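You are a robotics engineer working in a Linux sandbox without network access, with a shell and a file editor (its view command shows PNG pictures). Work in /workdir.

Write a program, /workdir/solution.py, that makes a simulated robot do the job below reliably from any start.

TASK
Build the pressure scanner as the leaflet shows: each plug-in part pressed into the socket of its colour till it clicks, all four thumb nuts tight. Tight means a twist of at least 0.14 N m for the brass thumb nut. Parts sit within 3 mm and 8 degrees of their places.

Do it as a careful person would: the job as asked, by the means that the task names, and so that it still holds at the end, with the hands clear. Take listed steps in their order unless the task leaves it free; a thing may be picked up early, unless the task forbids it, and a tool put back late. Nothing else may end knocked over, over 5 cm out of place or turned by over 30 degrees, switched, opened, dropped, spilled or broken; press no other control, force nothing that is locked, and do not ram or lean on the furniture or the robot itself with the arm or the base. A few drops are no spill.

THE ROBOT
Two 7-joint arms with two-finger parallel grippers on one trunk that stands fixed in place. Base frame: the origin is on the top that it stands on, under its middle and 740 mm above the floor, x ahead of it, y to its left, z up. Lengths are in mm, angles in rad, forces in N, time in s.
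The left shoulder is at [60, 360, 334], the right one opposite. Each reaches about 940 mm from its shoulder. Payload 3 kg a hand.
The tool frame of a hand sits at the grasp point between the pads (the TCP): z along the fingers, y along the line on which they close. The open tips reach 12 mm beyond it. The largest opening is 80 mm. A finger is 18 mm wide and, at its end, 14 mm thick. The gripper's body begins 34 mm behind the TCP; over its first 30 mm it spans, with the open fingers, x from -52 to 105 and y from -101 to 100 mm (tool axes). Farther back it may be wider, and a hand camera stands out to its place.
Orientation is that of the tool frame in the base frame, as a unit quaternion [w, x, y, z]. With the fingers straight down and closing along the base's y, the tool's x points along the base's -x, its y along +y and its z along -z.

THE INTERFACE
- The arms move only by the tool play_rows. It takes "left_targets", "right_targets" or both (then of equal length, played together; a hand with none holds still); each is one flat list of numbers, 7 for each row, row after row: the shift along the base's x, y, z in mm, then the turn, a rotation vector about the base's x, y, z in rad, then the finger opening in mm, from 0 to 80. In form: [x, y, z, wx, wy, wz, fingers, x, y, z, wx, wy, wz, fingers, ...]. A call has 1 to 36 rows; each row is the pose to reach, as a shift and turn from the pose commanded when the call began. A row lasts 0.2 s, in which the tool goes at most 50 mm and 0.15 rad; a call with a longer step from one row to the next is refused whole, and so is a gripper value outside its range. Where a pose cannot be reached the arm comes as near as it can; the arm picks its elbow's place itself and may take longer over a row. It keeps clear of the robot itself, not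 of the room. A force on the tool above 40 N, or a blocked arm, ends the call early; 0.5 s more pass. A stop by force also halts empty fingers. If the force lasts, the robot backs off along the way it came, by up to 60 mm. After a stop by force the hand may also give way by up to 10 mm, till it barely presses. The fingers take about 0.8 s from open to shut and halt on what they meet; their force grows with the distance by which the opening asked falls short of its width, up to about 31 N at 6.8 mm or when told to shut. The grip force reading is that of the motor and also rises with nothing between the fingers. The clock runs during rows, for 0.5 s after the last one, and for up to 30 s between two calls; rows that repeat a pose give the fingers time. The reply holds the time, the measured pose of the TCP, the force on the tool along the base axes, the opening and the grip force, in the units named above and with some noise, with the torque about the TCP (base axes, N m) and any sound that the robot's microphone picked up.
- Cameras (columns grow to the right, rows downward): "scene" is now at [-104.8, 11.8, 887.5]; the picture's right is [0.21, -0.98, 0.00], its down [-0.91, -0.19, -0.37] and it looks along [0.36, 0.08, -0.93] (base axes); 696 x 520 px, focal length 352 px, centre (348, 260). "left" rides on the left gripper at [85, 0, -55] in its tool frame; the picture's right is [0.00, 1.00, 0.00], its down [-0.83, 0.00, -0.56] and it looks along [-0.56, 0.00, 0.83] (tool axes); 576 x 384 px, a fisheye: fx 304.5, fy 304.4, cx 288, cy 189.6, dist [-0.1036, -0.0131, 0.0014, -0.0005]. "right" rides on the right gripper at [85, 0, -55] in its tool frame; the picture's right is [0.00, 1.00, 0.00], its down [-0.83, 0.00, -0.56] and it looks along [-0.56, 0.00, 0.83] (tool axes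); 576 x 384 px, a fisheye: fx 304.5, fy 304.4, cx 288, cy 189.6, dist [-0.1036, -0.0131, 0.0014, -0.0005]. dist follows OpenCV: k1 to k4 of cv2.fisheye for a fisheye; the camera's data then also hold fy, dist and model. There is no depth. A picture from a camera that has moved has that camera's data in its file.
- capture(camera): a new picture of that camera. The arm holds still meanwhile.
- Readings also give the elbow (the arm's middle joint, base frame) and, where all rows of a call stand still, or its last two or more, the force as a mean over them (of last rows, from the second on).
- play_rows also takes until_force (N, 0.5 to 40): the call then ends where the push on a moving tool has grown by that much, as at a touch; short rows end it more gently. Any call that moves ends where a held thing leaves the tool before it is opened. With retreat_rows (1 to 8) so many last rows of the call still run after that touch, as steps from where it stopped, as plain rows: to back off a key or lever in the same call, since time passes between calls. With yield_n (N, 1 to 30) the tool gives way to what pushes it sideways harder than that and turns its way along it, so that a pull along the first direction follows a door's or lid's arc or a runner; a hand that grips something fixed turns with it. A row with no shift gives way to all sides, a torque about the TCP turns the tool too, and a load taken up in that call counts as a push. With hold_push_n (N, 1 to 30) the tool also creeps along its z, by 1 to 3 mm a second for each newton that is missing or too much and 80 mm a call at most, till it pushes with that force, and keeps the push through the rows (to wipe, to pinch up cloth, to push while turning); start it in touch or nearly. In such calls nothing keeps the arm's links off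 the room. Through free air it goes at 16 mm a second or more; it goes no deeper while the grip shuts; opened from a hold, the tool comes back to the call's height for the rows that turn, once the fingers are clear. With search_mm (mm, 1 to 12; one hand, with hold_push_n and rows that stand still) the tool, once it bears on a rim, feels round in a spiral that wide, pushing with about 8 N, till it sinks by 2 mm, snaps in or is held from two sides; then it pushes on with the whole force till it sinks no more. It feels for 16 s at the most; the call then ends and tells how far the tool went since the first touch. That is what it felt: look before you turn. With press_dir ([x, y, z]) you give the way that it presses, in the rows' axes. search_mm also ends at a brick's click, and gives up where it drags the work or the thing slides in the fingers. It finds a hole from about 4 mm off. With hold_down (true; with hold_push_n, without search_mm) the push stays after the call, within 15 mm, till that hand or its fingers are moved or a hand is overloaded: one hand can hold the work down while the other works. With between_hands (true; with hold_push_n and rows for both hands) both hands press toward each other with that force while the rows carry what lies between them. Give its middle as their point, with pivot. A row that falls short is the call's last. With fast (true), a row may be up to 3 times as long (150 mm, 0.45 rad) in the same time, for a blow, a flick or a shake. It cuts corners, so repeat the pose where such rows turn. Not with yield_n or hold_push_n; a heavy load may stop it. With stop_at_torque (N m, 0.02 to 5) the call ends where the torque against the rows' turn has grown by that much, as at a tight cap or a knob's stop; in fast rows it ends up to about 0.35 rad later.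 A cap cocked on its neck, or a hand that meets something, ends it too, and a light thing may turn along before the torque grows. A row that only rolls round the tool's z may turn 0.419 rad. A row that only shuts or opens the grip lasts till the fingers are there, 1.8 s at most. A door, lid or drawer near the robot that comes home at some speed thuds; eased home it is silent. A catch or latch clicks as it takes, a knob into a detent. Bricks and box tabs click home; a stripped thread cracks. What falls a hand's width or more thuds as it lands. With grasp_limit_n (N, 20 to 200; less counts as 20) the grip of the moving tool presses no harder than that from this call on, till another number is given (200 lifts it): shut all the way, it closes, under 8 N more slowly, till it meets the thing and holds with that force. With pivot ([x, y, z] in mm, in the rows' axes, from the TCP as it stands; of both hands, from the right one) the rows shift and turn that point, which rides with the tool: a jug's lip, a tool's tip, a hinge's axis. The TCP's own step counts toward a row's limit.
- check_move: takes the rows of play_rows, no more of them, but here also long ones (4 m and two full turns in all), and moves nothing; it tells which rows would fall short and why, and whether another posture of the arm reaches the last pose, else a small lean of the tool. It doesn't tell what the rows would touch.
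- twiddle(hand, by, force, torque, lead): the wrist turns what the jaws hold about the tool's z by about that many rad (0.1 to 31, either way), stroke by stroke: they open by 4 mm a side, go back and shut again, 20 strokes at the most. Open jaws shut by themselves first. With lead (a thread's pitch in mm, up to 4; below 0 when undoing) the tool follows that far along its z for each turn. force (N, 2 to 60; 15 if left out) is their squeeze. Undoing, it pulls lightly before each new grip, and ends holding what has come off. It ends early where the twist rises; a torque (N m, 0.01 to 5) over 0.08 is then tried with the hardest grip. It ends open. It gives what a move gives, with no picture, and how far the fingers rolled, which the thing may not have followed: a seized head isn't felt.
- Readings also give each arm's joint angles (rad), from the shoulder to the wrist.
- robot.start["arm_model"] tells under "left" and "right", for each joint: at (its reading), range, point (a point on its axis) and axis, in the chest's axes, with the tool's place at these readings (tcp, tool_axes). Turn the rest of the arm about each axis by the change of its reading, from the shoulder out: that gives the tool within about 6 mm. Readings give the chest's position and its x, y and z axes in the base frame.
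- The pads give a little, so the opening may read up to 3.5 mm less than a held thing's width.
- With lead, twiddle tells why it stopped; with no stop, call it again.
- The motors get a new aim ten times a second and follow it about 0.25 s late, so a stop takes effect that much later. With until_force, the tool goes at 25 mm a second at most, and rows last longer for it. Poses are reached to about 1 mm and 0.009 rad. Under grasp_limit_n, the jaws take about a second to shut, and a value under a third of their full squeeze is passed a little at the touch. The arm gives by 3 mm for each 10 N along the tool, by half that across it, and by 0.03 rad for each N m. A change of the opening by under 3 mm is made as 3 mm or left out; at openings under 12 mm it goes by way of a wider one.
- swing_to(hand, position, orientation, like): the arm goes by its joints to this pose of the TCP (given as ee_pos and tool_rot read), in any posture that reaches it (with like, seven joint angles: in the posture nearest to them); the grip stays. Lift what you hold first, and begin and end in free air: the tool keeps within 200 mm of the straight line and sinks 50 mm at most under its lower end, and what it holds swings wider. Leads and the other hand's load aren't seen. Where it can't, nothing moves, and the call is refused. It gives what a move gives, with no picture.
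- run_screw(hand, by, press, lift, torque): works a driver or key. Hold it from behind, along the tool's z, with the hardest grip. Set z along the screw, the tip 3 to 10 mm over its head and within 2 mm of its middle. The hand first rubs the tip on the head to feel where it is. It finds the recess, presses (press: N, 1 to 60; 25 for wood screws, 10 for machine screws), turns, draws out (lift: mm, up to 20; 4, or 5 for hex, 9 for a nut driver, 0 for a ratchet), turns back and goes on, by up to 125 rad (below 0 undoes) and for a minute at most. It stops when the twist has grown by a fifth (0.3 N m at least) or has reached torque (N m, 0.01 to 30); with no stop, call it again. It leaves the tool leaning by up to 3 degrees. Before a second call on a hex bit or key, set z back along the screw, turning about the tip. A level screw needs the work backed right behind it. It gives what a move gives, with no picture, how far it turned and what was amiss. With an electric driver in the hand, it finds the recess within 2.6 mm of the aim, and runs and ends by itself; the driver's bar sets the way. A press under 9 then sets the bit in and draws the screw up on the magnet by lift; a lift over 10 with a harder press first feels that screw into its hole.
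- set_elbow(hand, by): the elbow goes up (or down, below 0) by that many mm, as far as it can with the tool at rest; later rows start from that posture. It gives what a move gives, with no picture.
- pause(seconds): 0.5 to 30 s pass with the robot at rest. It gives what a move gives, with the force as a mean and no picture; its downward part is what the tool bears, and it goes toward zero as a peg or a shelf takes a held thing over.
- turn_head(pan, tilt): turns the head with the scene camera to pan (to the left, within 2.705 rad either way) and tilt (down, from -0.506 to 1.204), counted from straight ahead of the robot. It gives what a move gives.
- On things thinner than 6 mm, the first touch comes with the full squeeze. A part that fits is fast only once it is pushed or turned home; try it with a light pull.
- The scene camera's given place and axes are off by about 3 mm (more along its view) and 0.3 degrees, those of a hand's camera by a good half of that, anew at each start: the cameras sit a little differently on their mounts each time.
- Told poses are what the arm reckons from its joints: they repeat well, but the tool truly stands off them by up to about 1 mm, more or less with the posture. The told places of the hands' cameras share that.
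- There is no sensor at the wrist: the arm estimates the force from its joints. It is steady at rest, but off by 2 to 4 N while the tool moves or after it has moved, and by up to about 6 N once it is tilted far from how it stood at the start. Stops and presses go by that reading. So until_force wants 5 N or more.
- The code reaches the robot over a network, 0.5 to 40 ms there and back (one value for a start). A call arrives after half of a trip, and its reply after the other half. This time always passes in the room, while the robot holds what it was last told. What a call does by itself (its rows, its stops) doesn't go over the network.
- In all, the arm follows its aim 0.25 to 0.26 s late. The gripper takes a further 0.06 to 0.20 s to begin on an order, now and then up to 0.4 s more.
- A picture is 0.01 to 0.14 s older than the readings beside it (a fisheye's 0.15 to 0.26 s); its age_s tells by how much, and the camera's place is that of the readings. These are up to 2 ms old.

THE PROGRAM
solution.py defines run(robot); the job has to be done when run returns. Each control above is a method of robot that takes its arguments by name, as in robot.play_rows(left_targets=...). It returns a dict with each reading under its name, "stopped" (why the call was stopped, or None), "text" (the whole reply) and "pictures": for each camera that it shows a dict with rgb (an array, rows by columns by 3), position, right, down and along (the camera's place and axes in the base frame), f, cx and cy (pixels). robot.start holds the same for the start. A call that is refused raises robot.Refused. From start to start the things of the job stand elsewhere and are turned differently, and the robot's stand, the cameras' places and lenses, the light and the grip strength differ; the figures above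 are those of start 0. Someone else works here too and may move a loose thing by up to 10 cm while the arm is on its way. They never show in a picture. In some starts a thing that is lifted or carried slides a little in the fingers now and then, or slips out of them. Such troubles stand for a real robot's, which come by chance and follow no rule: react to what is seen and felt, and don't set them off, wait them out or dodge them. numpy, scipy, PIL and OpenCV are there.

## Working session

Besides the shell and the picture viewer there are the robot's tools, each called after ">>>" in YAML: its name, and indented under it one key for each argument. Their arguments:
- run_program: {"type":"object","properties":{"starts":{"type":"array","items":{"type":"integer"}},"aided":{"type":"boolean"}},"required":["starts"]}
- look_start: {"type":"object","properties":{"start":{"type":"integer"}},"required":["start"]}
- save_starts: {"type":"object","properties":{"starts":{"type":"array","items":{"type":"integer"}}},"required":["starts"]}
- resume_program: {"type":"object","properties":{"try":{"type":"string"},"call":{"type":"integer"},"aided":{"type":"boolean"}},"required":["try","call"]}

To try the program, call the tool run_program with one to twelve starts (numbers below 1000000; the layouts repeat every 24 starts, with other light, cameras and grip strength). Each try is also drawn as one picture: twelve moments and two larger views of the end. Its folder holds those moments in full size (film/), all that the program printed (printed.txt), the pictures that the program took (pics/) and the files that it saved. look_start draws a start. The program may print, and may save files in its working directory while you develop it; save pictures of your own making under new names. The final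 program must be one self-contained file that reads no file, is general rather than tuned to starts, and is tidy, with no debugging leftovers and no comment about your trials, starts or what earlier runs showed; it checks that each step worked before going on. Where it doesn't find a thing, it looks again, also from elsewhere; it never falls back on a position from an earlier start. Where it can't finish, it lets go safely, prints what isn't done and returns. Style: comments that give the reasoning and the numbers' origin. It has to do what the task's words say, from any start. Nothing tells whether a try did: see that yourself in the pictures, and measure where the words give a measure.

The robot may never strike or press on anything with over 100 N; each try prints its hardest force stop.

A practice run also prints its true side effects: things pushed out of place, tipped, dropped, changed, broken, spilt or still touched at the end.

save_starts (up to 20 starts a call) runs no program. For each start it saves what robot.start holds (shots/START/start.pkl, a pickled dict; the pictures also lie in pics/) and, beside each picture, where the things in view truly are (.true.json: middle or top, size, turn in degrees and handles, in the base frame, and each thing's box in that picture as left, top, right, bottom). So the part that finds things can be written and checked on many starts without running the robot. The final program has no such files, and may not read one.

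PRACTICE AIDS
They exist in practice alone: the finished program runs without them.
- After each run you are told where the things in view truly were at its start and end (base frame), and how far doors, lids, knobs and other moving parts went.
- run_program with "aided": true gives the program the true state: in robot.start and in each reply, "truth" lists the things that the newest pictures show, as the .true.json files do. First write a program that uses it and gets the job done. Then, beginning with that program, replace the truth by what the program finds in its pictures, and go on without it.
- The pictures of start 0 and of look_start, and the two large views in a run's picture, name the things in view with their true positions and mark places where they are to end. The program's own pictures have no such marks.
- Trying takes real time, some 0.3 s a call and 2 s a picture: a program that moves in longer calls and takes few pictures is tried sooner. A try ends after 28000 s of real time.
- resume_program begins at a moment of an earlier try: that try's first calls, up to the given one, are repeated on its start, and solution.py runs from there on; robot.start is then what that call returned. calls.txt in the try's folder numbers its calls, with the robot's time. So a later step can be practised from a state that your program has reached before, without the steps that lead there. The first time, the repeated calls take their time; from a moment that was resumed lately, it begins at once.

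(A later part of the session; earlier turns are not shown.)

```bash
cd /workdir && cat src/90_job.py
```

```text
# -------------------------------------------------------------------------------------- the job

ATTEMPTS = 12  # for each step
PLUG_LENGTH = 6
PRESS = 29  # push fits take up to 24 N, and the arm may overrate its push by 4 N
THREAD_START = 4.5  # a nut slips down its post till it is this far above its seat
LEAD = 0.8 / (2 * math.pi)  # mm for each rad of an M5 thread
# Fitting a held part, in the tool's axes: the pads leave it free to slide and swivel between them.
# One picture cannot tell a slide along x from one along z, so it is taken to be along z, downward.
SLID = (0.05, 0.4, 3, 0.02, 0.2, 0.02)


class Job:
    """Does the leaflet's steps, each till it is seen and felt to have worked."""

    def __init__(self, robot):
        self.link = Link(robot)
        self.space = Space([Arm(self.link, "right"), Arm(self.link, "left")])
        self.lookout = Lookout(self.space)
        self.arm = self.space.arms[0]  # the one that handled a part last
        self.to_do = list(STEPS)

    def build(self):
        self.persist(self.lookout.first_survey)
        while self.to_do:
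            kind, place = self.to_do[0]
            self.link.sounds, self.space.mishaps, self.lookout.hint = [], [], None
            self.persist(self.screw_on if kind is NUT else self.install, kind, place)
            self.add_to_work(kind, place)
            self.to_do.pop(0)

    def persist(self, action, *arguments):
        for _ in range(ATTEMPTS):
            try:
                return action(*arguments)
            except (Setback, self.link.robot.Refused) as setback:
                print(f"Trying again: {setback}.")
                self.back_off()
        raise Impasse("there were too many setbacks")

    def seat(self, place):
        return self.lookout.base_pose @ pose_of(place)

    def install(self, kind, place):
        """Gets a part into its place, from wherever it lies or is held."""
        for _ in range(4):  # enough to move it into the open and turn it off its head
            if not self.arm.held:
                match = self.lookout.find(kind)
                if distance(match.pose, self.seat(place)) < 20:
                    self.see_work(match.views[-1], self.lookout.work.shape.joined(kind.shape, place))
                    if self.is_seated(kind, match.pose, place):
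                        return
                self.pick(kind, match, place)
            if self.arm.held.square:
                self.fit(kind, place)
                return
            self.lay_down()
        raise Setback(f"the {kind.name} cannot be gripped squarely")

    def is_seated(self, kind, pose, place):
        """Whether a part at this pose is within the task's 3 mm and 8 degrees, and has clicked."""
        seats = self.seat(place) @ level_pose(0 * Z, circle(kind.turns * (6 if kind.round else 1)))
        askew = min(np.linalg.norm(turn_between(pose, seat)) for seat in seats)
        off = pose[:3, 3] - seats[0, :3, 3]
        off[2] = max(off[2], 0) if kind is NUT else off[2]  # it may be farther down its thread
        return np.linalg.norm(off) < 3 and askew < math.radians(8) and (self.clicked or not kind.plug)

    @property
    def clicked(self):
        return any("snap" in sound or "click" in sound for sound in self.link.sounds)

    def add_to_work(self, kind, place):
        lookout = self.lookout
        lookout.work = lookout.work._replace(shape=lookout.work.shape.joined(kind.shape, place))
        if kind.large:
            lookout.work = lookout.work._replace(shade=kind.shade, patch=kind.patch)
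            lookout.loose_boards.pop(0)
            self.space.things.pop(kind.name, None)
        self.space.things[BASE.name] = lookout.work.shape, lookout.base_pose

    # Taking up and laying down

    def pick(self, kind, match, place):
        grasp, arm, joints = choose_grasp(self.space, kind, match, self.seat(place))
        self.arm = arm
        arm.grip(grasp.opening)
        self.space.travel(arm, joints)
        view = arm.look()
        if Match(kind.shape, match.pose, [view], LEVEL, spans=(8, 4, 2.5, 1.5)).quality < 0.6 * kind.least:
            raise Setback(f"the {kind.name} is no longer where it was")
        pose = rest_fit(kind, [match.pose], [*match.views, view]).pose
        if kind.round:  # its turn about its own axis means nothing, so the planned one stands
            pose = shifted(match.pose, centre_of(kind, pose) - centre_of(kind, match.pose))
        tool = pose @ inverse(grasp.hold)
        arm.move(above(tool, 28))
        short = arm.feel(tool)
        if short > 1:
            arm.move(above(arm.tool, 0.5))
        if distance(arm.tool, tool) > 3:
            self.space.mishaps.append((arm, tool))
            raise Setback(f"the fingers did not get down round the {kind.name}")
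        arm.grip(0)
        if not self.grips(grasp.width):
            arm.grip(grasp.opening)
            self.space.mishaps.append((arm, tool))
            raise Setback(f"the fingers did not close on the {kind.name}")
        # Closing centres the part between the pads, wherever the hand came to stand.
        slip = placed(inverse(arm.tool), tool[None, :3, 3])[0] * [1, 0, 1]
        arm.held = grasp._replace(hold=shifted(grasp.hold, slip))
        self.lookout.emptied.append(centre_of(kind, pose))
        self.space.things.pop(kind.name, None)
        arm.move(shifted(arm.aim, RISE * Z), step=12)
        self.check_hold()

    def grips(self, width):
        return -3.5 < self.arm.gap - width < 1.5  # the pads give by up to 3.5 mm

    def check_hold(self):
        arm = self.arm
        if arm.held and arm.gap < 3:
            name, arm.held, self.lookout.hint = arm.held.kind.name, None, np.append(arm.tool[:2, 3], 15)
            raise Setback(f"the {name} slipped out of the fingers")

    def lay_down(self):
        arm, grasp = self.arm, self.arm.held
        tools, costs = layings(self.lookout, arm)
        tool = tools[self.space.go_to_best([arm], shifted(tools, RISE * Z), costs)[1]]
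        self.check_hold()
        arm.move(shifted(tool, (CLUTTER + 2) * Z))
        if arm.feel(shifted(tool, -8 * Z), step=2) > 8 + 5.5:  # the lowest rail is 6 high
            self.space.mishaps.append((arm, shifted(tool, RISE * Z)))
            raise Setback(f"something lies where the {grasp.kind.name} was to be laid")
        arm.move(shifted(arm.tool, 0.3 * Z))
        self.lookout.hint = centre_of(grasp.kind, arm.tool @ grasp.hold)
        self.let_go(grasp.width + 12)
        arm.move(shifted(arm.aim, RISE * Z), step=15)

    def let_go(self, opening):
        self.arm.grip(opening)
        self.arm.held = None

    def back_off(self):
        """Raises any low hand into free air, and notes whether a part was lost."""
        for arm in self.space.arms:
            lowest = placed(arm.tool, np.vstack([hand_points(arm.gap), arm.load]))[:, 2].min()
            if lowest < POST_TOP and self.space.clearance(arm, arm.joints[None])[0] < 12:
                arm.feel(shifted(arm.aim, min(POST_TOP + 12 - lowest, RISE) * Z), step=5)
        with contextlib.suppress(Setback):
            self.check_hold()

    # Fitting

    def see_work(self, view, shape):
        """Brings the base's pose up to date by the shape that it has now; tells whether that worked."""
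        work, guess = self.lookout.work, self.lookout.base_pose
        guesses = [guess, *climb(shape, np.array([guess] * 10), [view], (3, 3, 0, 0, 0, 0.04))[:2]]
        match = best_of(Match(shape, guess, [view], ON_TABLE, spans=(6, 4, 2.5, 1.5, 1.5)) for guess in guesses)
        if match.quality > work.least:
            self.space.things[BASE.name] = work.shape, level_pose(match.pose[:3, 3] * [1, 1, 0], yaw_of(match.pose))
        return match.quality > work.least

    def see_hold(self):
        """Finds out how the part sits in the fingers now; returns the view past it."""
        arm, grasp = self.arm, self.arm.held
        self.check_hold()
        view, shape = arm.look(), grasp.kind.shape
        guess, axes = view.tool @ grasp.hold, view.tool[:3, :3]
        match = best_of(Match(shape, pose, [view], SLID, axes)
                        for pose in [guess, *climb(shape, np.array([guess] * 30), [view], SLID, axes)[:3]])
        if distance(match.pose, guess) > 100:
            arm.held = grasp._replace(hold=inverse(view.tool) @ match.pose)
        return view.past(match.pose, shape.solids)

    def peek(self, tool, rise, asides):
        """A view past the held part, from above and beside a tool pose."""
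        self.space.go_to_best([self.arm], shifted(tool, rise * Z + np.outer(asides, tool[:3, 1])))
        return self.see_hold()

    def line_up(self, kind, place):
        """Carries the held part over its seat; returns the tool pose that puts it there."""
        arm, rise = self.arm, POST_TOP + 14 - place[2]
        tools, costs = fittings(self.space, arm.held, self.seat(place))
        tool = tools[np.argmin(costs + self.space.reach(arm, tools)[1])]
        # A board hides what is under it, so the camera has to look from beside the base.
        aside = kind.shape.bounds[1, 1] + 70 if kind.large else 0
        if not self.see_work(self.peek(tool, rise, [-aside, aside]), self.lookout.work.shape):
            views = []
            for side in (-1, 1):
                with contextlib.suppress(Setback):
                    views.append(self.peek(tool, rise + 130, side * (aside + np.array([80, 40]))))
                self.check_hold()
            middle = self.lookout.base_pose[:3, 3]
            if views:
                self.lookout.place_large(self.lookout.work, views, middle - 250, middle + 250)
            raise Setback("the base is no longer where it was")
        tools, costs = fittings(self.space, arm.held, self.seat(place))
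        nearest = np.argmax(tools[:, :3, 1] @ tool[:3, 1])
        if costs[nearest] == np.inf or tools[nearest, 2, 2] > -math.cos(0.3) or not self.grips(arm.held.width):
            pitch = math.atan2(-arm.held.hold[0, 2], -arm.held.hold[2, 2])
            arm.held = arm.held._replace(square=False, pitch=np.clip(-pitch, LOWEST_PITCH, HIGHEST_PITCH))
            raise Setback(f"the {kind.name} has shifted in the fingers")
        arm.move(shifted(tools[nearest], rise * Z), step=20)
        return tools[nearest]

    def fit(self, kind, place):
        arm = self.arm
        self.insert(kind, self.line_up(kind, place), PLUG_LENGTH if kind.plug else POST_TOP - place[2])
        self.lookout.hint = centre_of(kind, arm.tool @ arm.held.hold)
        self.let_go(arm.held.width + 4.5)  # wider, the fingers would catch on the neighbours
        self.check_fitted(kind, place)

    def insert(self, kind, tool, depth):
        """Lowers the held part that deep over its posts or into its socket, where it must click."""
        arm = self.arm

        def height():
            return arm.tool[2, 3] - tool[2, 3]

        def push(**options):
            arm.stay(5, hold_push_n=PRESS if kind.plug else 8, press_dir=[0, 0, -1], **options)

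        arm.move(shifted(tool, (depth + 7) * Z), step=12)
        arm.feel(shifted(tool, -2.5 * Z), step=2)
        if height() > 3.2 and not self.clicked:  # it bears on a rim
            push(search_mm=4)
        if kind.plug and height() < 3.2:
            push()
        self.check_hold()
        if height() > 3.2 or (kind.plug and not self.clicked):
            raise Setback(f"the {kind.name} did not go home")
        arm.move(shifted(arm.tool, 0.3 * Z))  # takes the push off

    def check_fitted(self, kind, place):
        """Draws the hand up off a part and makes sure that it stays in its place."""
        self.arm.move(shifted(self.arm.aim, 40 * Z), step=15)
        view = self.arm.look()
        match = Match(kind.shape, self.seat(place), [view], (0.5, 0.5, 2, 0.03, 0.03, 0.03), spans=(8, 4, 2.5, 1.5))
        if match.quality < 0.4 * kind.least or not self.is_seated(kind, match.pose, place):
            raise Setback(f"the {kind.name} is not seen in its place")

    # Tightening

    def stroke(self):
        """The longest run of rolls, from where the hand is, for which it has room and reach."""
        arm, chain = self.arm, self.arm.chain
        rolls = np.sort((spread(chain.low[6] + 0.15, chain.high[6] - 0.15, 0.1) - arm.joints[6]) * chain.sense[6])
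        joints = arm.joints + np.outer(rolls * chain.sense[6], np.eye(7)[6])
        hands = hands_at(chain.links(joints)[:, -1], arm.gap)
        room = np.minimum(self.space.arm_clearance(arm, joints), self.space.distance(hands, BASE.name).min(1))
        here = np.abs(rolls).argmin()
        run = np.cumsum(room < min(10, room[here] - 1))
        free = rolls[run == run[here]][int(run[here] > 0):]
        return free[0], free[-1]

    def screw_on(self, kind, place):
        """Sets a nut on its post, if it is not there yet, and tightens it."""
        loose = np.add(place, THREAD_START * Z)
        self.install(kind, loose)
        grasp = grasps(kind, np.eye(4))[0]
        tools, costs = fittings(self.space, grasp, self.seat(loose))
        self.arm, index = self.space.go_to_best(self.space.arms, shifted(tools, 40 * Z), costs)
        self.arm.grip(grasp.width + 7)
        if not self.see_work(self.arm.look(), self.lookout.work.shape.joined(kind.shape, loose)):
            raise Setback("the base is no longer where it was")
        if self.arm.feel(fittings(self.space, grasp, self.seat(loose))[0][index], step=5) > 2:
            raise Setback("the fingers did not get down round the thumb nut")
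        self.tighten(grasp.width)
        self.check_fitted(kind, place)

    def tighten(self, width):
        """Runs the nut between the fingers down its post stroke by stroke, and twists it tight."""
        arm, lowest = self.arm, self.arm.aim[2, 3] - THREAD_START
        turned_by = 0
        while turned_by < 2 * THREAD_START / LEAD:
            start, end = self.stroke()
            arm.roll(start)
            arm.grip(0)
            if not self.grips(width):
                break
            sink = min(LEAD * (end - start), arm.aim[2, 3] - lowest)
            stopped = arm.roll(end - start, -sink * Z, stop_at_torque=0.2)
            turned_by += max(end - start, 0.5)
            if (stopped or turned_by > 1.3 * THREAD_START / LEAD) and self.twist_home(width):
                arm.grip(width + 7)
                return
            arm.grip(width + 7)
        arm.grip(width + 7)
        raise Setback("the thumb nut did not get tight")

    def twist_home(self, width):
        """Twists slowly, when the torque reads true; tells whether it passed the task's 0.14 N m."""
        arm = self.arm
        for torque in (0.24, 0.17):  # weak fingers slip before the first
            arm.grip(width + 7)
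            start, end = self.stroke()
            arm.roll(max(min(end - 1.2, 0), start))
            arm.grip(0)
            if self.grips(width) and "torque" in str(arm.roll(min(end - start, 1.2), step=0.06, stop_at_torque=torque)):
                return True
        return False

    def finish(self):
        """Lays down what is still held and takes the hands out of the way."""
        with contextlib.suppress(Impasse):
            self.persist(lambda: self.arm.held and self.lay_down())
        for arm in self.space.arms:
            with contextlib.suppress(Impasse):
                self.persist(self.space.park, arm)


def run(robot):
    job = Job(robot)
    try:
        job.build()
        print("The pressure scanner is built.")
    except Impasse as impasse:
        print(f"Stopped, as {impasse}. Not done: {', '.join(kind.name for kind, _ in job.to_do)}.")
    job.finish()
```

```bash
cd /workdir && cat src/40_find.py src/50_arm.py src/60_motion.py
```

```text
# -------------------------------------------------------------------------------------- finding

# How far a fit may stray from its guess: shifts along, then turns about x, y and z.
FREE = (2, 2, 2, 0.12, 0.12, 0.12)
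LEVEL = (2, 2, 2, 0.003, 0.003, 0.12)
ON_TABLE = (2, 2, 0.06, 0.002, 0.002, 0.12)
# Upright, on either side, on its head, and leaning on something.
LIES = rotation(np.array([0 * X, X, Y, 2 * X, X / 2, Y / 2]) * math.pi / 2)


def squared_up(kind, pose):
    """Of the poses in which a round part looks the same, the one with z upward and y level."""
    if not kind.round:
        return pose
    up = pose[:3, 2] * math.copysign(1, pose[2, 2])
    across = unit(np.cross(Z, up) if up[2] < 0.995 else np.cross(up, X))
    axes = np.column_stack([np.cross(across, up), across, up])
    return pose_of(centre_of(kind, pose) - axes @ kind.shape.middle, axes)


def centre_of(kind, pose):
    return placed(pose, kind.shape.middle[None])[..., 0, :]


def levelled(kind, pose):
    """The pose tipped till the nearest of its axes is plumb."""
    axis = np.abs(pose[2, :3]).argmax()
    up = pose[:3, axis] * np.sign(pose[2, axis])
    turn = unit(np.cross(up, Z)) * math.acos(min(up[2], 1))
    return nudged(pose, np.array([0, 0, 0, *turn]), kind.shape.middle)


def on_table(kind, poses):
    return shifted(poses, -placed(poses, kind.shape.points)[..., 2:].min(-2) * Z)


def rest_fit(kind, guesses, views):
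    """Fits a part at rest: leaning on something, level on something, or level on the table."""
    match = best_of(Match(kind.shape, guess, views, FREE) for guess in guesses)
    leaning = squared_up(kind, match.pose)
    level = levelled(kind, leaning)
    lean = np.linalg.norm(turn_between(leaning, level)) * kind.patch
    if centre_of(kind, level)[2] < centre_of(kind, on_table(kind, level))[2] + 3.5:  # the lowest rail is 6 high
        plain = Match(kind.shape, on_table(kind, level), views, ON_TABLE)
    else:
        plain = Match(kind.shape, level, views, LEVEL)
    # A free fit always gains a little by following noise, so it has to be clearly better.
    if lean < 1.3 or match.quality < 1.15 * plain.quality:
        match = plain
    match.pose = squared_up(kind, match.pose)
    return match


def locate(kind, views, spot):
    """The best match for a part of this kind whose patch was seen at the spot."""
    lies = LIES[:1] if kind.large else LIES
    axes = (rotation(np.outer(circle(144 // len(lies)), Z))[:, None] @ lies).reshape(-1, 3, 3)
    raised = pose_of(spot - 5 * Z - axes @ kind.shape.middle, axes)
    guesses = np.concatenate([raised, on_table(kind, raised)])
    if kind.large:
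        guesses = climb(kind.shape, guesses, views, (8, 8, 5, 0.1, 0.1, 0.1))
    return rest_fit(kind, climb(kind.shape, guesses, views, np.multiply(FREE, [1] * 3 + [9 / kind.patch] * 3)), views)


def paint(picture, view, pose, boxes, value):
    """Paints over boxes, with 2 mm to spare, in a picture that belongs to the view."""
    for box in boxes:
        pixels = view.project(placed(pose, grid(*np.linspace(box[0] - 2, box[1] + 2, 5).T)))
        cv2.fillConvexPoly(picture, cv2.convexHull(pixels.round().astype(np.int32)), value)


def unexplained(view, shade, things):
    """The view's picture of a shade, without what known things (shape, pose) have of it."""
    picture = view.shades[shade].copy()
    for shape, pose in things:
        having = (shape.faces[:, 8:] == list(SHADES).index(shade)).any(1)
        boxes = shape.solids if shape is LEAFLET else shape.solids[np.unique(shape.faces[having, 6]).astype(int)]
        paint(picture, view, pose, boxes, 0)
    return picture


def plan_view(views, pictures, xs, ys, height):
    """The pictures laid onto a level plane; those that look straight down on a place count most."""
    points, sums = grid(xs, ys, [height]), 0
    for view, picture in zip(views, pictures):
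        weight = unit(view.eye - points)[:, 2:] ** 6
        sums = sums + weight * sample(np.dstack([picture * view.open, view.open]), view.project(points))
    return (sums[:, 0] / (sums[:, 1] + 1e-3)).reshape(len(xs), -1)


def spots(kind, views, things, low, high, heights):
    """Places between the corners low and high where the kind's patch stands out, and how clearly."""
    cell = kind.patch / 3
    xs, ys = (np.arange(low[k], high[k], cell) for k in (0, 1))
    radius = np.hypot(*np.mgrid[-6:7, -6:7]) / 3
    inside, around = radius <= 1, (radius > 1.3) & (radius <= 2)
    kernel = inside / inside.sum() - around / around.sum()
    pictures = [unexplained(view, kind.shade, things) for view in views]
    layers = np.array([cv2.filter2D(plan_view(views, pictures, xs, ys, z), -1, kernel) for z in heights])
    response = layers.max(0)
    i, j = np.nonzero((response > 0.3) & (response == cv2.dilate(response, np.ones((9, 9)))))
    places = np.column_stack([xs[i], ys[j], np.take(heights, layers.argmax(0)[i, j])])
    free = body_distance(places) > 0
    return places[free], response[i, j][free]


# The leaflet leans back at 60 degrees on its stand. Its frame lies in the middle of its lower
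# edge with x up the sheet; the block takes in the stand behind it.
LEAFLET = Shape(100).block((153, 0), (306, 424), -170, 0, None)
LEAFLET_LEAN = pose_of(axes=rotation(-math.pi / 3 * Y))


def find_leaflet(views):
    """The leaflet's pose, from where the table shows beside its lower edge and its sides."""
    foot = pose_of(500 * X)
    # Search all that lies ahead, pin down the lower edge, slide along it, and polish.
    for step, counts in ((16, (12, 18, 4)), (4, (5, 0, 4)), (4, (1, 60, 1)), (1.5, (3, 3, 3))):
        tries = grid(*(np.arange(-n, n + 1) for n in counts)) * step
        feet, scores = foot @ level_pose(tries * [1, 1, 0], tries[:, 2] / 250), 0
        for outward in (-1, 1):
            off = outward * (0.6 * step + 1)
            rim = np.vstack([grid([-off], spread(-190, 190, 40), [0]),
                             grid(spread(20, 140, 40), [-210 - off, 210 + off], [0])])
            for view in views:
                bare = (2 * view.shades["table"] - 1) * view.open
                scores = scores + outward * sample(bare, view.project(placed(feet @ LEAFLET_LEAN, rim))).sum(1)
        foot = feet[scores.argmax()]
    return foot @ LEAFLET_LEAN

# ----------------------------------------------------------------------------------- kinematics

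# Link lengths as they follow from robot.start["arm_model"]: upper arm, offset of the elbow,
# forearm, offset of the wrist, and wrist to TCP.
UPPER_ARM, ELBOW_OFFSET, FOREARM, WRIST_OFFSET, HAND_LENGTH = 316, 82.5, 384, 88, 207
RELAXED = np.array([0, -0.2, 0, 2.2, 0, 1.1, -0.785])  # elbow up, tool down, last joint centred


def bead_row(link, start, end, radius, count):
    return [[link, *point, radius] for point in np.linspace(start, end, count)]


# The arm as balls (link, x, y, z, radius), measured in pictures of it. The links are
# 0 shoulder, 1 upper arm, 2 and 3 the two sides of the elbow, 4 forearm, 5 wrist, 6 hand.
BALLS = np.array(
    bead_row(0, (0, -75, 0), (0, -25, -120), 55, 3)
    + bead_row(1, (0, 75, 0), (0, 0, 150), 55, 4)
    + bead_row(2, (-82, 0, -100), (0, 56, 0), 55, 4)
    + bead_row(3, (0, -56, 0), (-82, 0, 110), 55, 4)
    + bead_row(4, (0, 0, -235), (0, 20, -195), 55, 2)
    + bead_row(4, (0, 65, -140), (0, 90, -60), 36, 3)
    + bead_row(4, (0, 78, 0), (0, 78, 0), 52, 1)
    + bead_row(5, (0, 0, 0), (-50, 0, 0), 50, 2)
    + bead_row(5, (-88, 0, -40), (-88, 0, 70), 46, 4))


def hand_points(gap):
    """Points all over the hand's surface in the tool frame, closest together on the fingers."""
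    body = grid([-19, 0, 19], spread(-101, 101, 12), [-35, -55, -78, -100])
    small_box = grid([-52, -40, -28], [-16, 0, 16], [-44, -62, -79])
    lens = [[x, y, z] for x, z in ((76, -62), (87, -54), (98, -47), (110, -66), (90, -81), (55, -78))
            for y in (-13, 0, 13)]
    handle = grid([-20, 20], [-100, -70, 70, 92], [-125, -145])
    tips = grid(spread(-9, 9, 3), gap / 2 + spread(0, 14, 3.5), [TIP, 4, -2, -8])
    roots = np.vstack([grid([-10, 0, 10], gap / 2 + np.array([out - 10, out]), [z])
                       for out, z in ((19, -15), (24, -22), (26, -30))])
    fingers = np.vstack([tips, roots])
    return np.vstack([fingers, fingers * [1, -1, 1], body, small_box, lens, handle])


TIP = 12  # the fingertips reach this far beyond the TCP


def body_distance(points, berth=0):
    """Distance from the parts of the robot that never move: the mast and, less a berth, the arms' feet."""
    radial = np.hypot(points[..., 0], points[..., 1])
    drum = box_distance(np.stack([radial, points[..., 2]], -1), (-50, -50), (50, 80))
    plate = box_distance(points, (-110, -29, 80), (64, 29, 102))
    upright = points + np.multiply.outer(0.13 * np.maximum(points[..., 2] - 100, 0), X)  # it leans back
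    nearest = np.minimum(np.minimum(drum, plate), box_distance(upright, (-45, -18, 0), (10, 18, 1000)))
    aside = np.abs(points[..., 1]) - 360
    column = np.stack([np.hypot(points[..., 0] - 60, aside), points[..., 2]], -1)
    foot = np.stack([points[..., 0] - 60, aside, points[..., 2]], -1)
    for part in (box_distance(column, (-58, -50), (58, 260)),
                 box_distance(foot, (-105, -35, -50), (25, 35, 100)) - 40,
                 box_distance(foot, (-125, -62, -50), (42, 62, -12)) - 30):
        nearest = np.minimum(nearest, part - berth)
    return nearest


class Chain:
    """Kinematics of one arm. Joint angles are as the robot reads them."""

    def __init__(self, model, chest):
        self.shoulder = np.add(model["point"][0], chest)
        self.low, self.high = np.array(model["range"]).T
        sense = np.sign(model["axis"][0][2])  # one arm counts its rolling joints the other way
        self.sense = np.array([sense, 1, sense, 1, sense, 1, sense])

    def links(self, joints):
        """Poses of the seven links, the last being the tool; for one posture or a stack."""
        angles = np.moveaxis(joints * self.sense, -1, 0)
        steps = (self.shoulder, 0 * X, UPPER_ARM * Z, 0 * X, FOREARM * Z - ELBOW_OFFSET * X, 0 * X,
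                 HAND_LENGTH * Z - WRIST_OFFSET * X)
        pose, poses = np.eye(4), []
        for index, (step, angle) in enumerate(zip(steps, angles)):
            pose = pose @ pose_of(step, rotation(np.multiply.outer(angle, Y if index % 2 else Z)))
            if index == 2:
                pose = pose @ pose_of(ELBOW_OFFSET * X)
            poses.append(pose)
        return np.stack(poses, -3)

    def postures(self, tools, rolls):
        """Inverse kinematics in closed form, for each tool pose and each angle of the last joint.

        Gives two postures (wrist bent either way) for each angle, NaN where there is none.
        """
        def dot(a, b):
            return (a * b).sum(-1, keepdims=True)

        tool_x, tool_y, tool_z, tcp = (tools[:, None, :3, k] for k in range(4))
        q7 = np.tile(rolls * self.sense[6], 2)[..., None]
        bend = np.repeat([1, -1], np.shape(rolls)[-1])[:, None]
        x6, y6 = np.sin(q7) * tool_y - np.cos(q7) * tool_x, np.sin(q7) * tool_x + np.cos(q7) * tool_y
        reach = tcp - HAND_LENGTH * tool_z - WRIST_OFFSET * x6 - self.shoulder
        with np.errstate(invalid="ignore"):
            # The distance from shoulder to wrist fixes the elbow's angle.
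            a = 2 * (FOREARM * UPPER_ARM - ELBOW_OFFSET ** 2)
            b = 2 * ELBOW_OFFSET * (FOREARM + UPPER_ARM)
            rest = dot(reach, reach) - UPPER_ARM ** 2 - FOREARM ** 2 - 2 * ELBOW_OFFSET ** 2
            q4 = math.atan2(b, a) + np.arccos(rest / math.hypot(a, b))
            # That fixes the forearm's angle to this line, and it is square to joint 6.
            along = UPPER_ARM * np.cos(q4) + ELBOW_OFFSET * np.sin(q4) + FOREARM
            across = ELBOW_OFFSET * (np.cos(q4) - 1) - UPPER_ARM * np.sin(q4)
            u, v = dot(reach, x6), dot(reach, tool_z)
            q6 = np.arctan2(u, v) - bend * np.arccos(along / np.hypot(u, v))
        fore = np.sin(q6) * x6 + np.cos(q6) * tool_z
        x4 = (reach - along * fore) / across
        y4 = np.cross(fore, x4)
        upper = np.cos(q4) * fore - np.sin(q4) * x4
        # Of the shoulder's two ways to point the upper arm, take the one that twists it less.
        y2 = unit(np.cross(Z, upper))
        y2 = y2 * np.where(dot(y2, y4) < 0, -1, 1)
        q1 = np.arctan2(-y2[..., :1], y2[..., 1:2])
        q2 = np.arctan2(dot(np.cross(Z, upper), y2), upper[..., 2:])
        q3 = np.arctan2(dot(np.cross(y2, y4), upper), dot(y2, y4))
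        q5 = np.arctan2(dot(np.cross(y4, y6), fore), dot(y4, y6))
        return np.concatenate(np.broadcast_arrays(q1, q2, q3, q4, q5, q6, q7), -1) * self.sense

    def balls(self, joints):
        """Middles of the arm's BALLS, for one posture or a stack."""
        links = self.links(joints)[..., BALLS[:, 0].astype(int), :, :]
        middles = BALLS[:, None, 1:4] * [1, self.sense[0], 1]  # the arms are mirror images
        return placed(links, middles)[..., 0, :]

    def strain(self, joints):
        """How awkward postures are: infinite near a joint's limit or with the wrist turned over."""
        margin = np.minimum(joints - self.low, self.high - joints)
        strain = np.square(joints - RELAXED) @ [0.1, 0.1, 0.6, 0, 0.5, 0, 0.02]
        # The elbow is all but straight at 0.5 rad, long before its limit.
        margin[..., 3] = np.minimum(margin[..., 3], joints[..., 3] - 0.55)
        strain = strain + 30 * np.square(np.maximum(0.35 - margin, 0)).sum(-1)
        usable = (margin.min(-1) > 0.1) & (np.abs(joints[..., 4]) < 1.7)
        return np.where(usable, strain, np.inf)

    def solve(self, tools, near=None):
        """The best posture for each tool pose, and its strain; with near, close to that posture."""
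        rolls = spread(self.low[6], self.high[6], 0.05)
        for _ in range(2):  # twice, as an upright upper arm twists a lot for a little roll
            options = self.postures(tools, rolls)
            strains = self.strain(options)
            ranks = strains + (0 if near is None else 3 * np.square(options - near[..., None, :]).sum(-1))
            best = np.arange(len(tools)), np.where(np.isnan(ranks), np.inf, ranks).argmin(1)
            rolls = options[best][:, 6:] + spread(-0.05, 0.05, 0.002)
        return np.nan_to_num(options[best]), strains[best]

# --------------------------------------------------------------------------------------- motion

OPEN = 80
TOUCH = 6  # just above the 2 to 4 N by which a moving arm misjudges its force
DOWN = np.diag([-1.0, 1.0, -1.0])


class Setback(Exception):
    """A step did not work out; the caller looks again and retries."""


class Impasse(Exception):
    """The job cannot be finished."""


def hand_axes(yaw, pitch=0.0):
    """Fingers down, turned by yaw, then pitched about their closing line (camera going up)."""
    return rotation(np.multiply.outer(yaw, Z)) @ DOWN @ rotation(np.multiply.outer(pitch, Y))


class Link:
    """The calls to the robot, with its newest readings and the sounds heard so far."""

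    def __init__(self, robot):
        self.robot, self.readings, self.sounds = robot, robot.start, []

    def call(self, control, **arguments):
        self.readings = getattr(self.robot, control)(**arguments)
        if self.readings.get("heard"):
            self.sounds.append(str(self.readings["heard"]))
        return self.readings["stopped"]


class Arm:
    """One arm with its hand and camera. Its moves return why they were stopped, or None."""

    def __init__(self, link, side):
        self.link, self.side = link, side
        self.chain = Chain(link.readings["arm_model"][side], link.readings["chest position"])
        self.aim = self.tool  # the commanded pose, from which rows count
        self.opening = OPEN
        self.mount, self.table = np.eye(4), None  # what the first survey tells of its camera
        self.held = None  # the Grasp in which it holds a part

    def reading(self, name):
        return np.array(self.link.readings[f"{self.side}_{name}"], float)

    @property
    def tool(self):
        axes = Rotation.from_quat(np.roll(self.reading("tool_rot"), -1)).as_matrix()
        return pose_of(self.reading("ee_pos"), axes)

    @property
    def joints(self):
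        return self.reading("joint angles")

    @property
    def gap(self):
        return float(self.reading("finger_gap"))

    @property
    def load(self):
        """Points of the held part in the tool frame."""
        return placed(self.held.hold, self.held.kind.shape.points[::9]) if self.held else np.zeros((0, 3))

    def _play(self, shift, turn, count, **options):
        rows = np.linspace(0, 1, count + 1)[1:, None] * np.concatenate([shift, turn])
        targets = np.column_stack([rows, np.full(count, self.opening)]).ravel().tolist()
        stopped = self.link.call("play_rows", **{f"{self.side}_targets": targets}, **options)
        self.aim = nudged(self.aim, rows[-1])
        if stopped or distance(self.aim, self.tool) > 2:  # twice what the arm may miss a pose by
            self.aim = self.tool
        return stopped

    def move(self, goal, step=30, **options):
        """Goes straight to the pose, step mm a row."""
        shift, turn = goal[:3, 3] - self.aim[:3, 3], turn_between(self.aim, goal)
        count = math.ceil(max(np.linalg.norm(shift) / step, np.linalg.norm(turn) / 0.12, 1))
        return self._play(shift, turn, min(count, 36), **options)

    def feel(self, goal, step=3):
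        """Goes slowly toward the pose till it touches something; returns by how much it is short."""
        way = unit(goal[:3, 3] - self.aim[:3, 3])
        self.move(goal, step, until_force=TOUCH)
        return float((goal[:3, 3] - self.tool[:3, 3]) @ way)

    def stay(self, rows=1, **options):
        return self._play(np.zeros(3), np.zeros(3), rows, **options)

    def roll(self, angle, shift=np.zeros(3), step=0.4, **options):
        """Turns about the fingers' direction, clockwise as seen from the wrist."""
        return self._play(shift, angle * self.aim[:3, 2], max(math.ceil(abs(angle) / step), 1), **options)

    def grip(self, opening):
        self.opening = opening
        return self.stay()

    def swing(self, joints):
        """Goes straight in the joints; in halves or by rows where the robot refuses the whole."""
        goal = self.chain.links(joints)[-1]
        orientation = np.roll(Rotation.from_matrix(goal[:3, :3]).as_quat(), 1)
        try:
            stopped = self.link.call("swing_to", hand=self.side, position=goal[:3, 3].tolist(),
                                     orientation=orientation.tolist(), like=joints.tolist())
        except self.link.robot.Refused:
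            if distance(goal, self.aim) > 80 or np.linalg.norm(turn_between(goal, self.aim)) > 1:
                return self.swing((self.joints + joints) / 2) or self.swing(joints)
            return self.move(goal, step=15) or (distance(goal, self.tool) > 5 and "it fell short") or None
        self.aim = self.tool if stopped else goal
        return stopped

    def look(self):
        time.sleep(0.5)  # the arm settles, and a fisheye's picture is up to 0.26 s old
        picture = self.link.robot.capture(camera=self.side)["pictures"][self.side]
        return View(picture, self.gap, self.mount, self.table)
```

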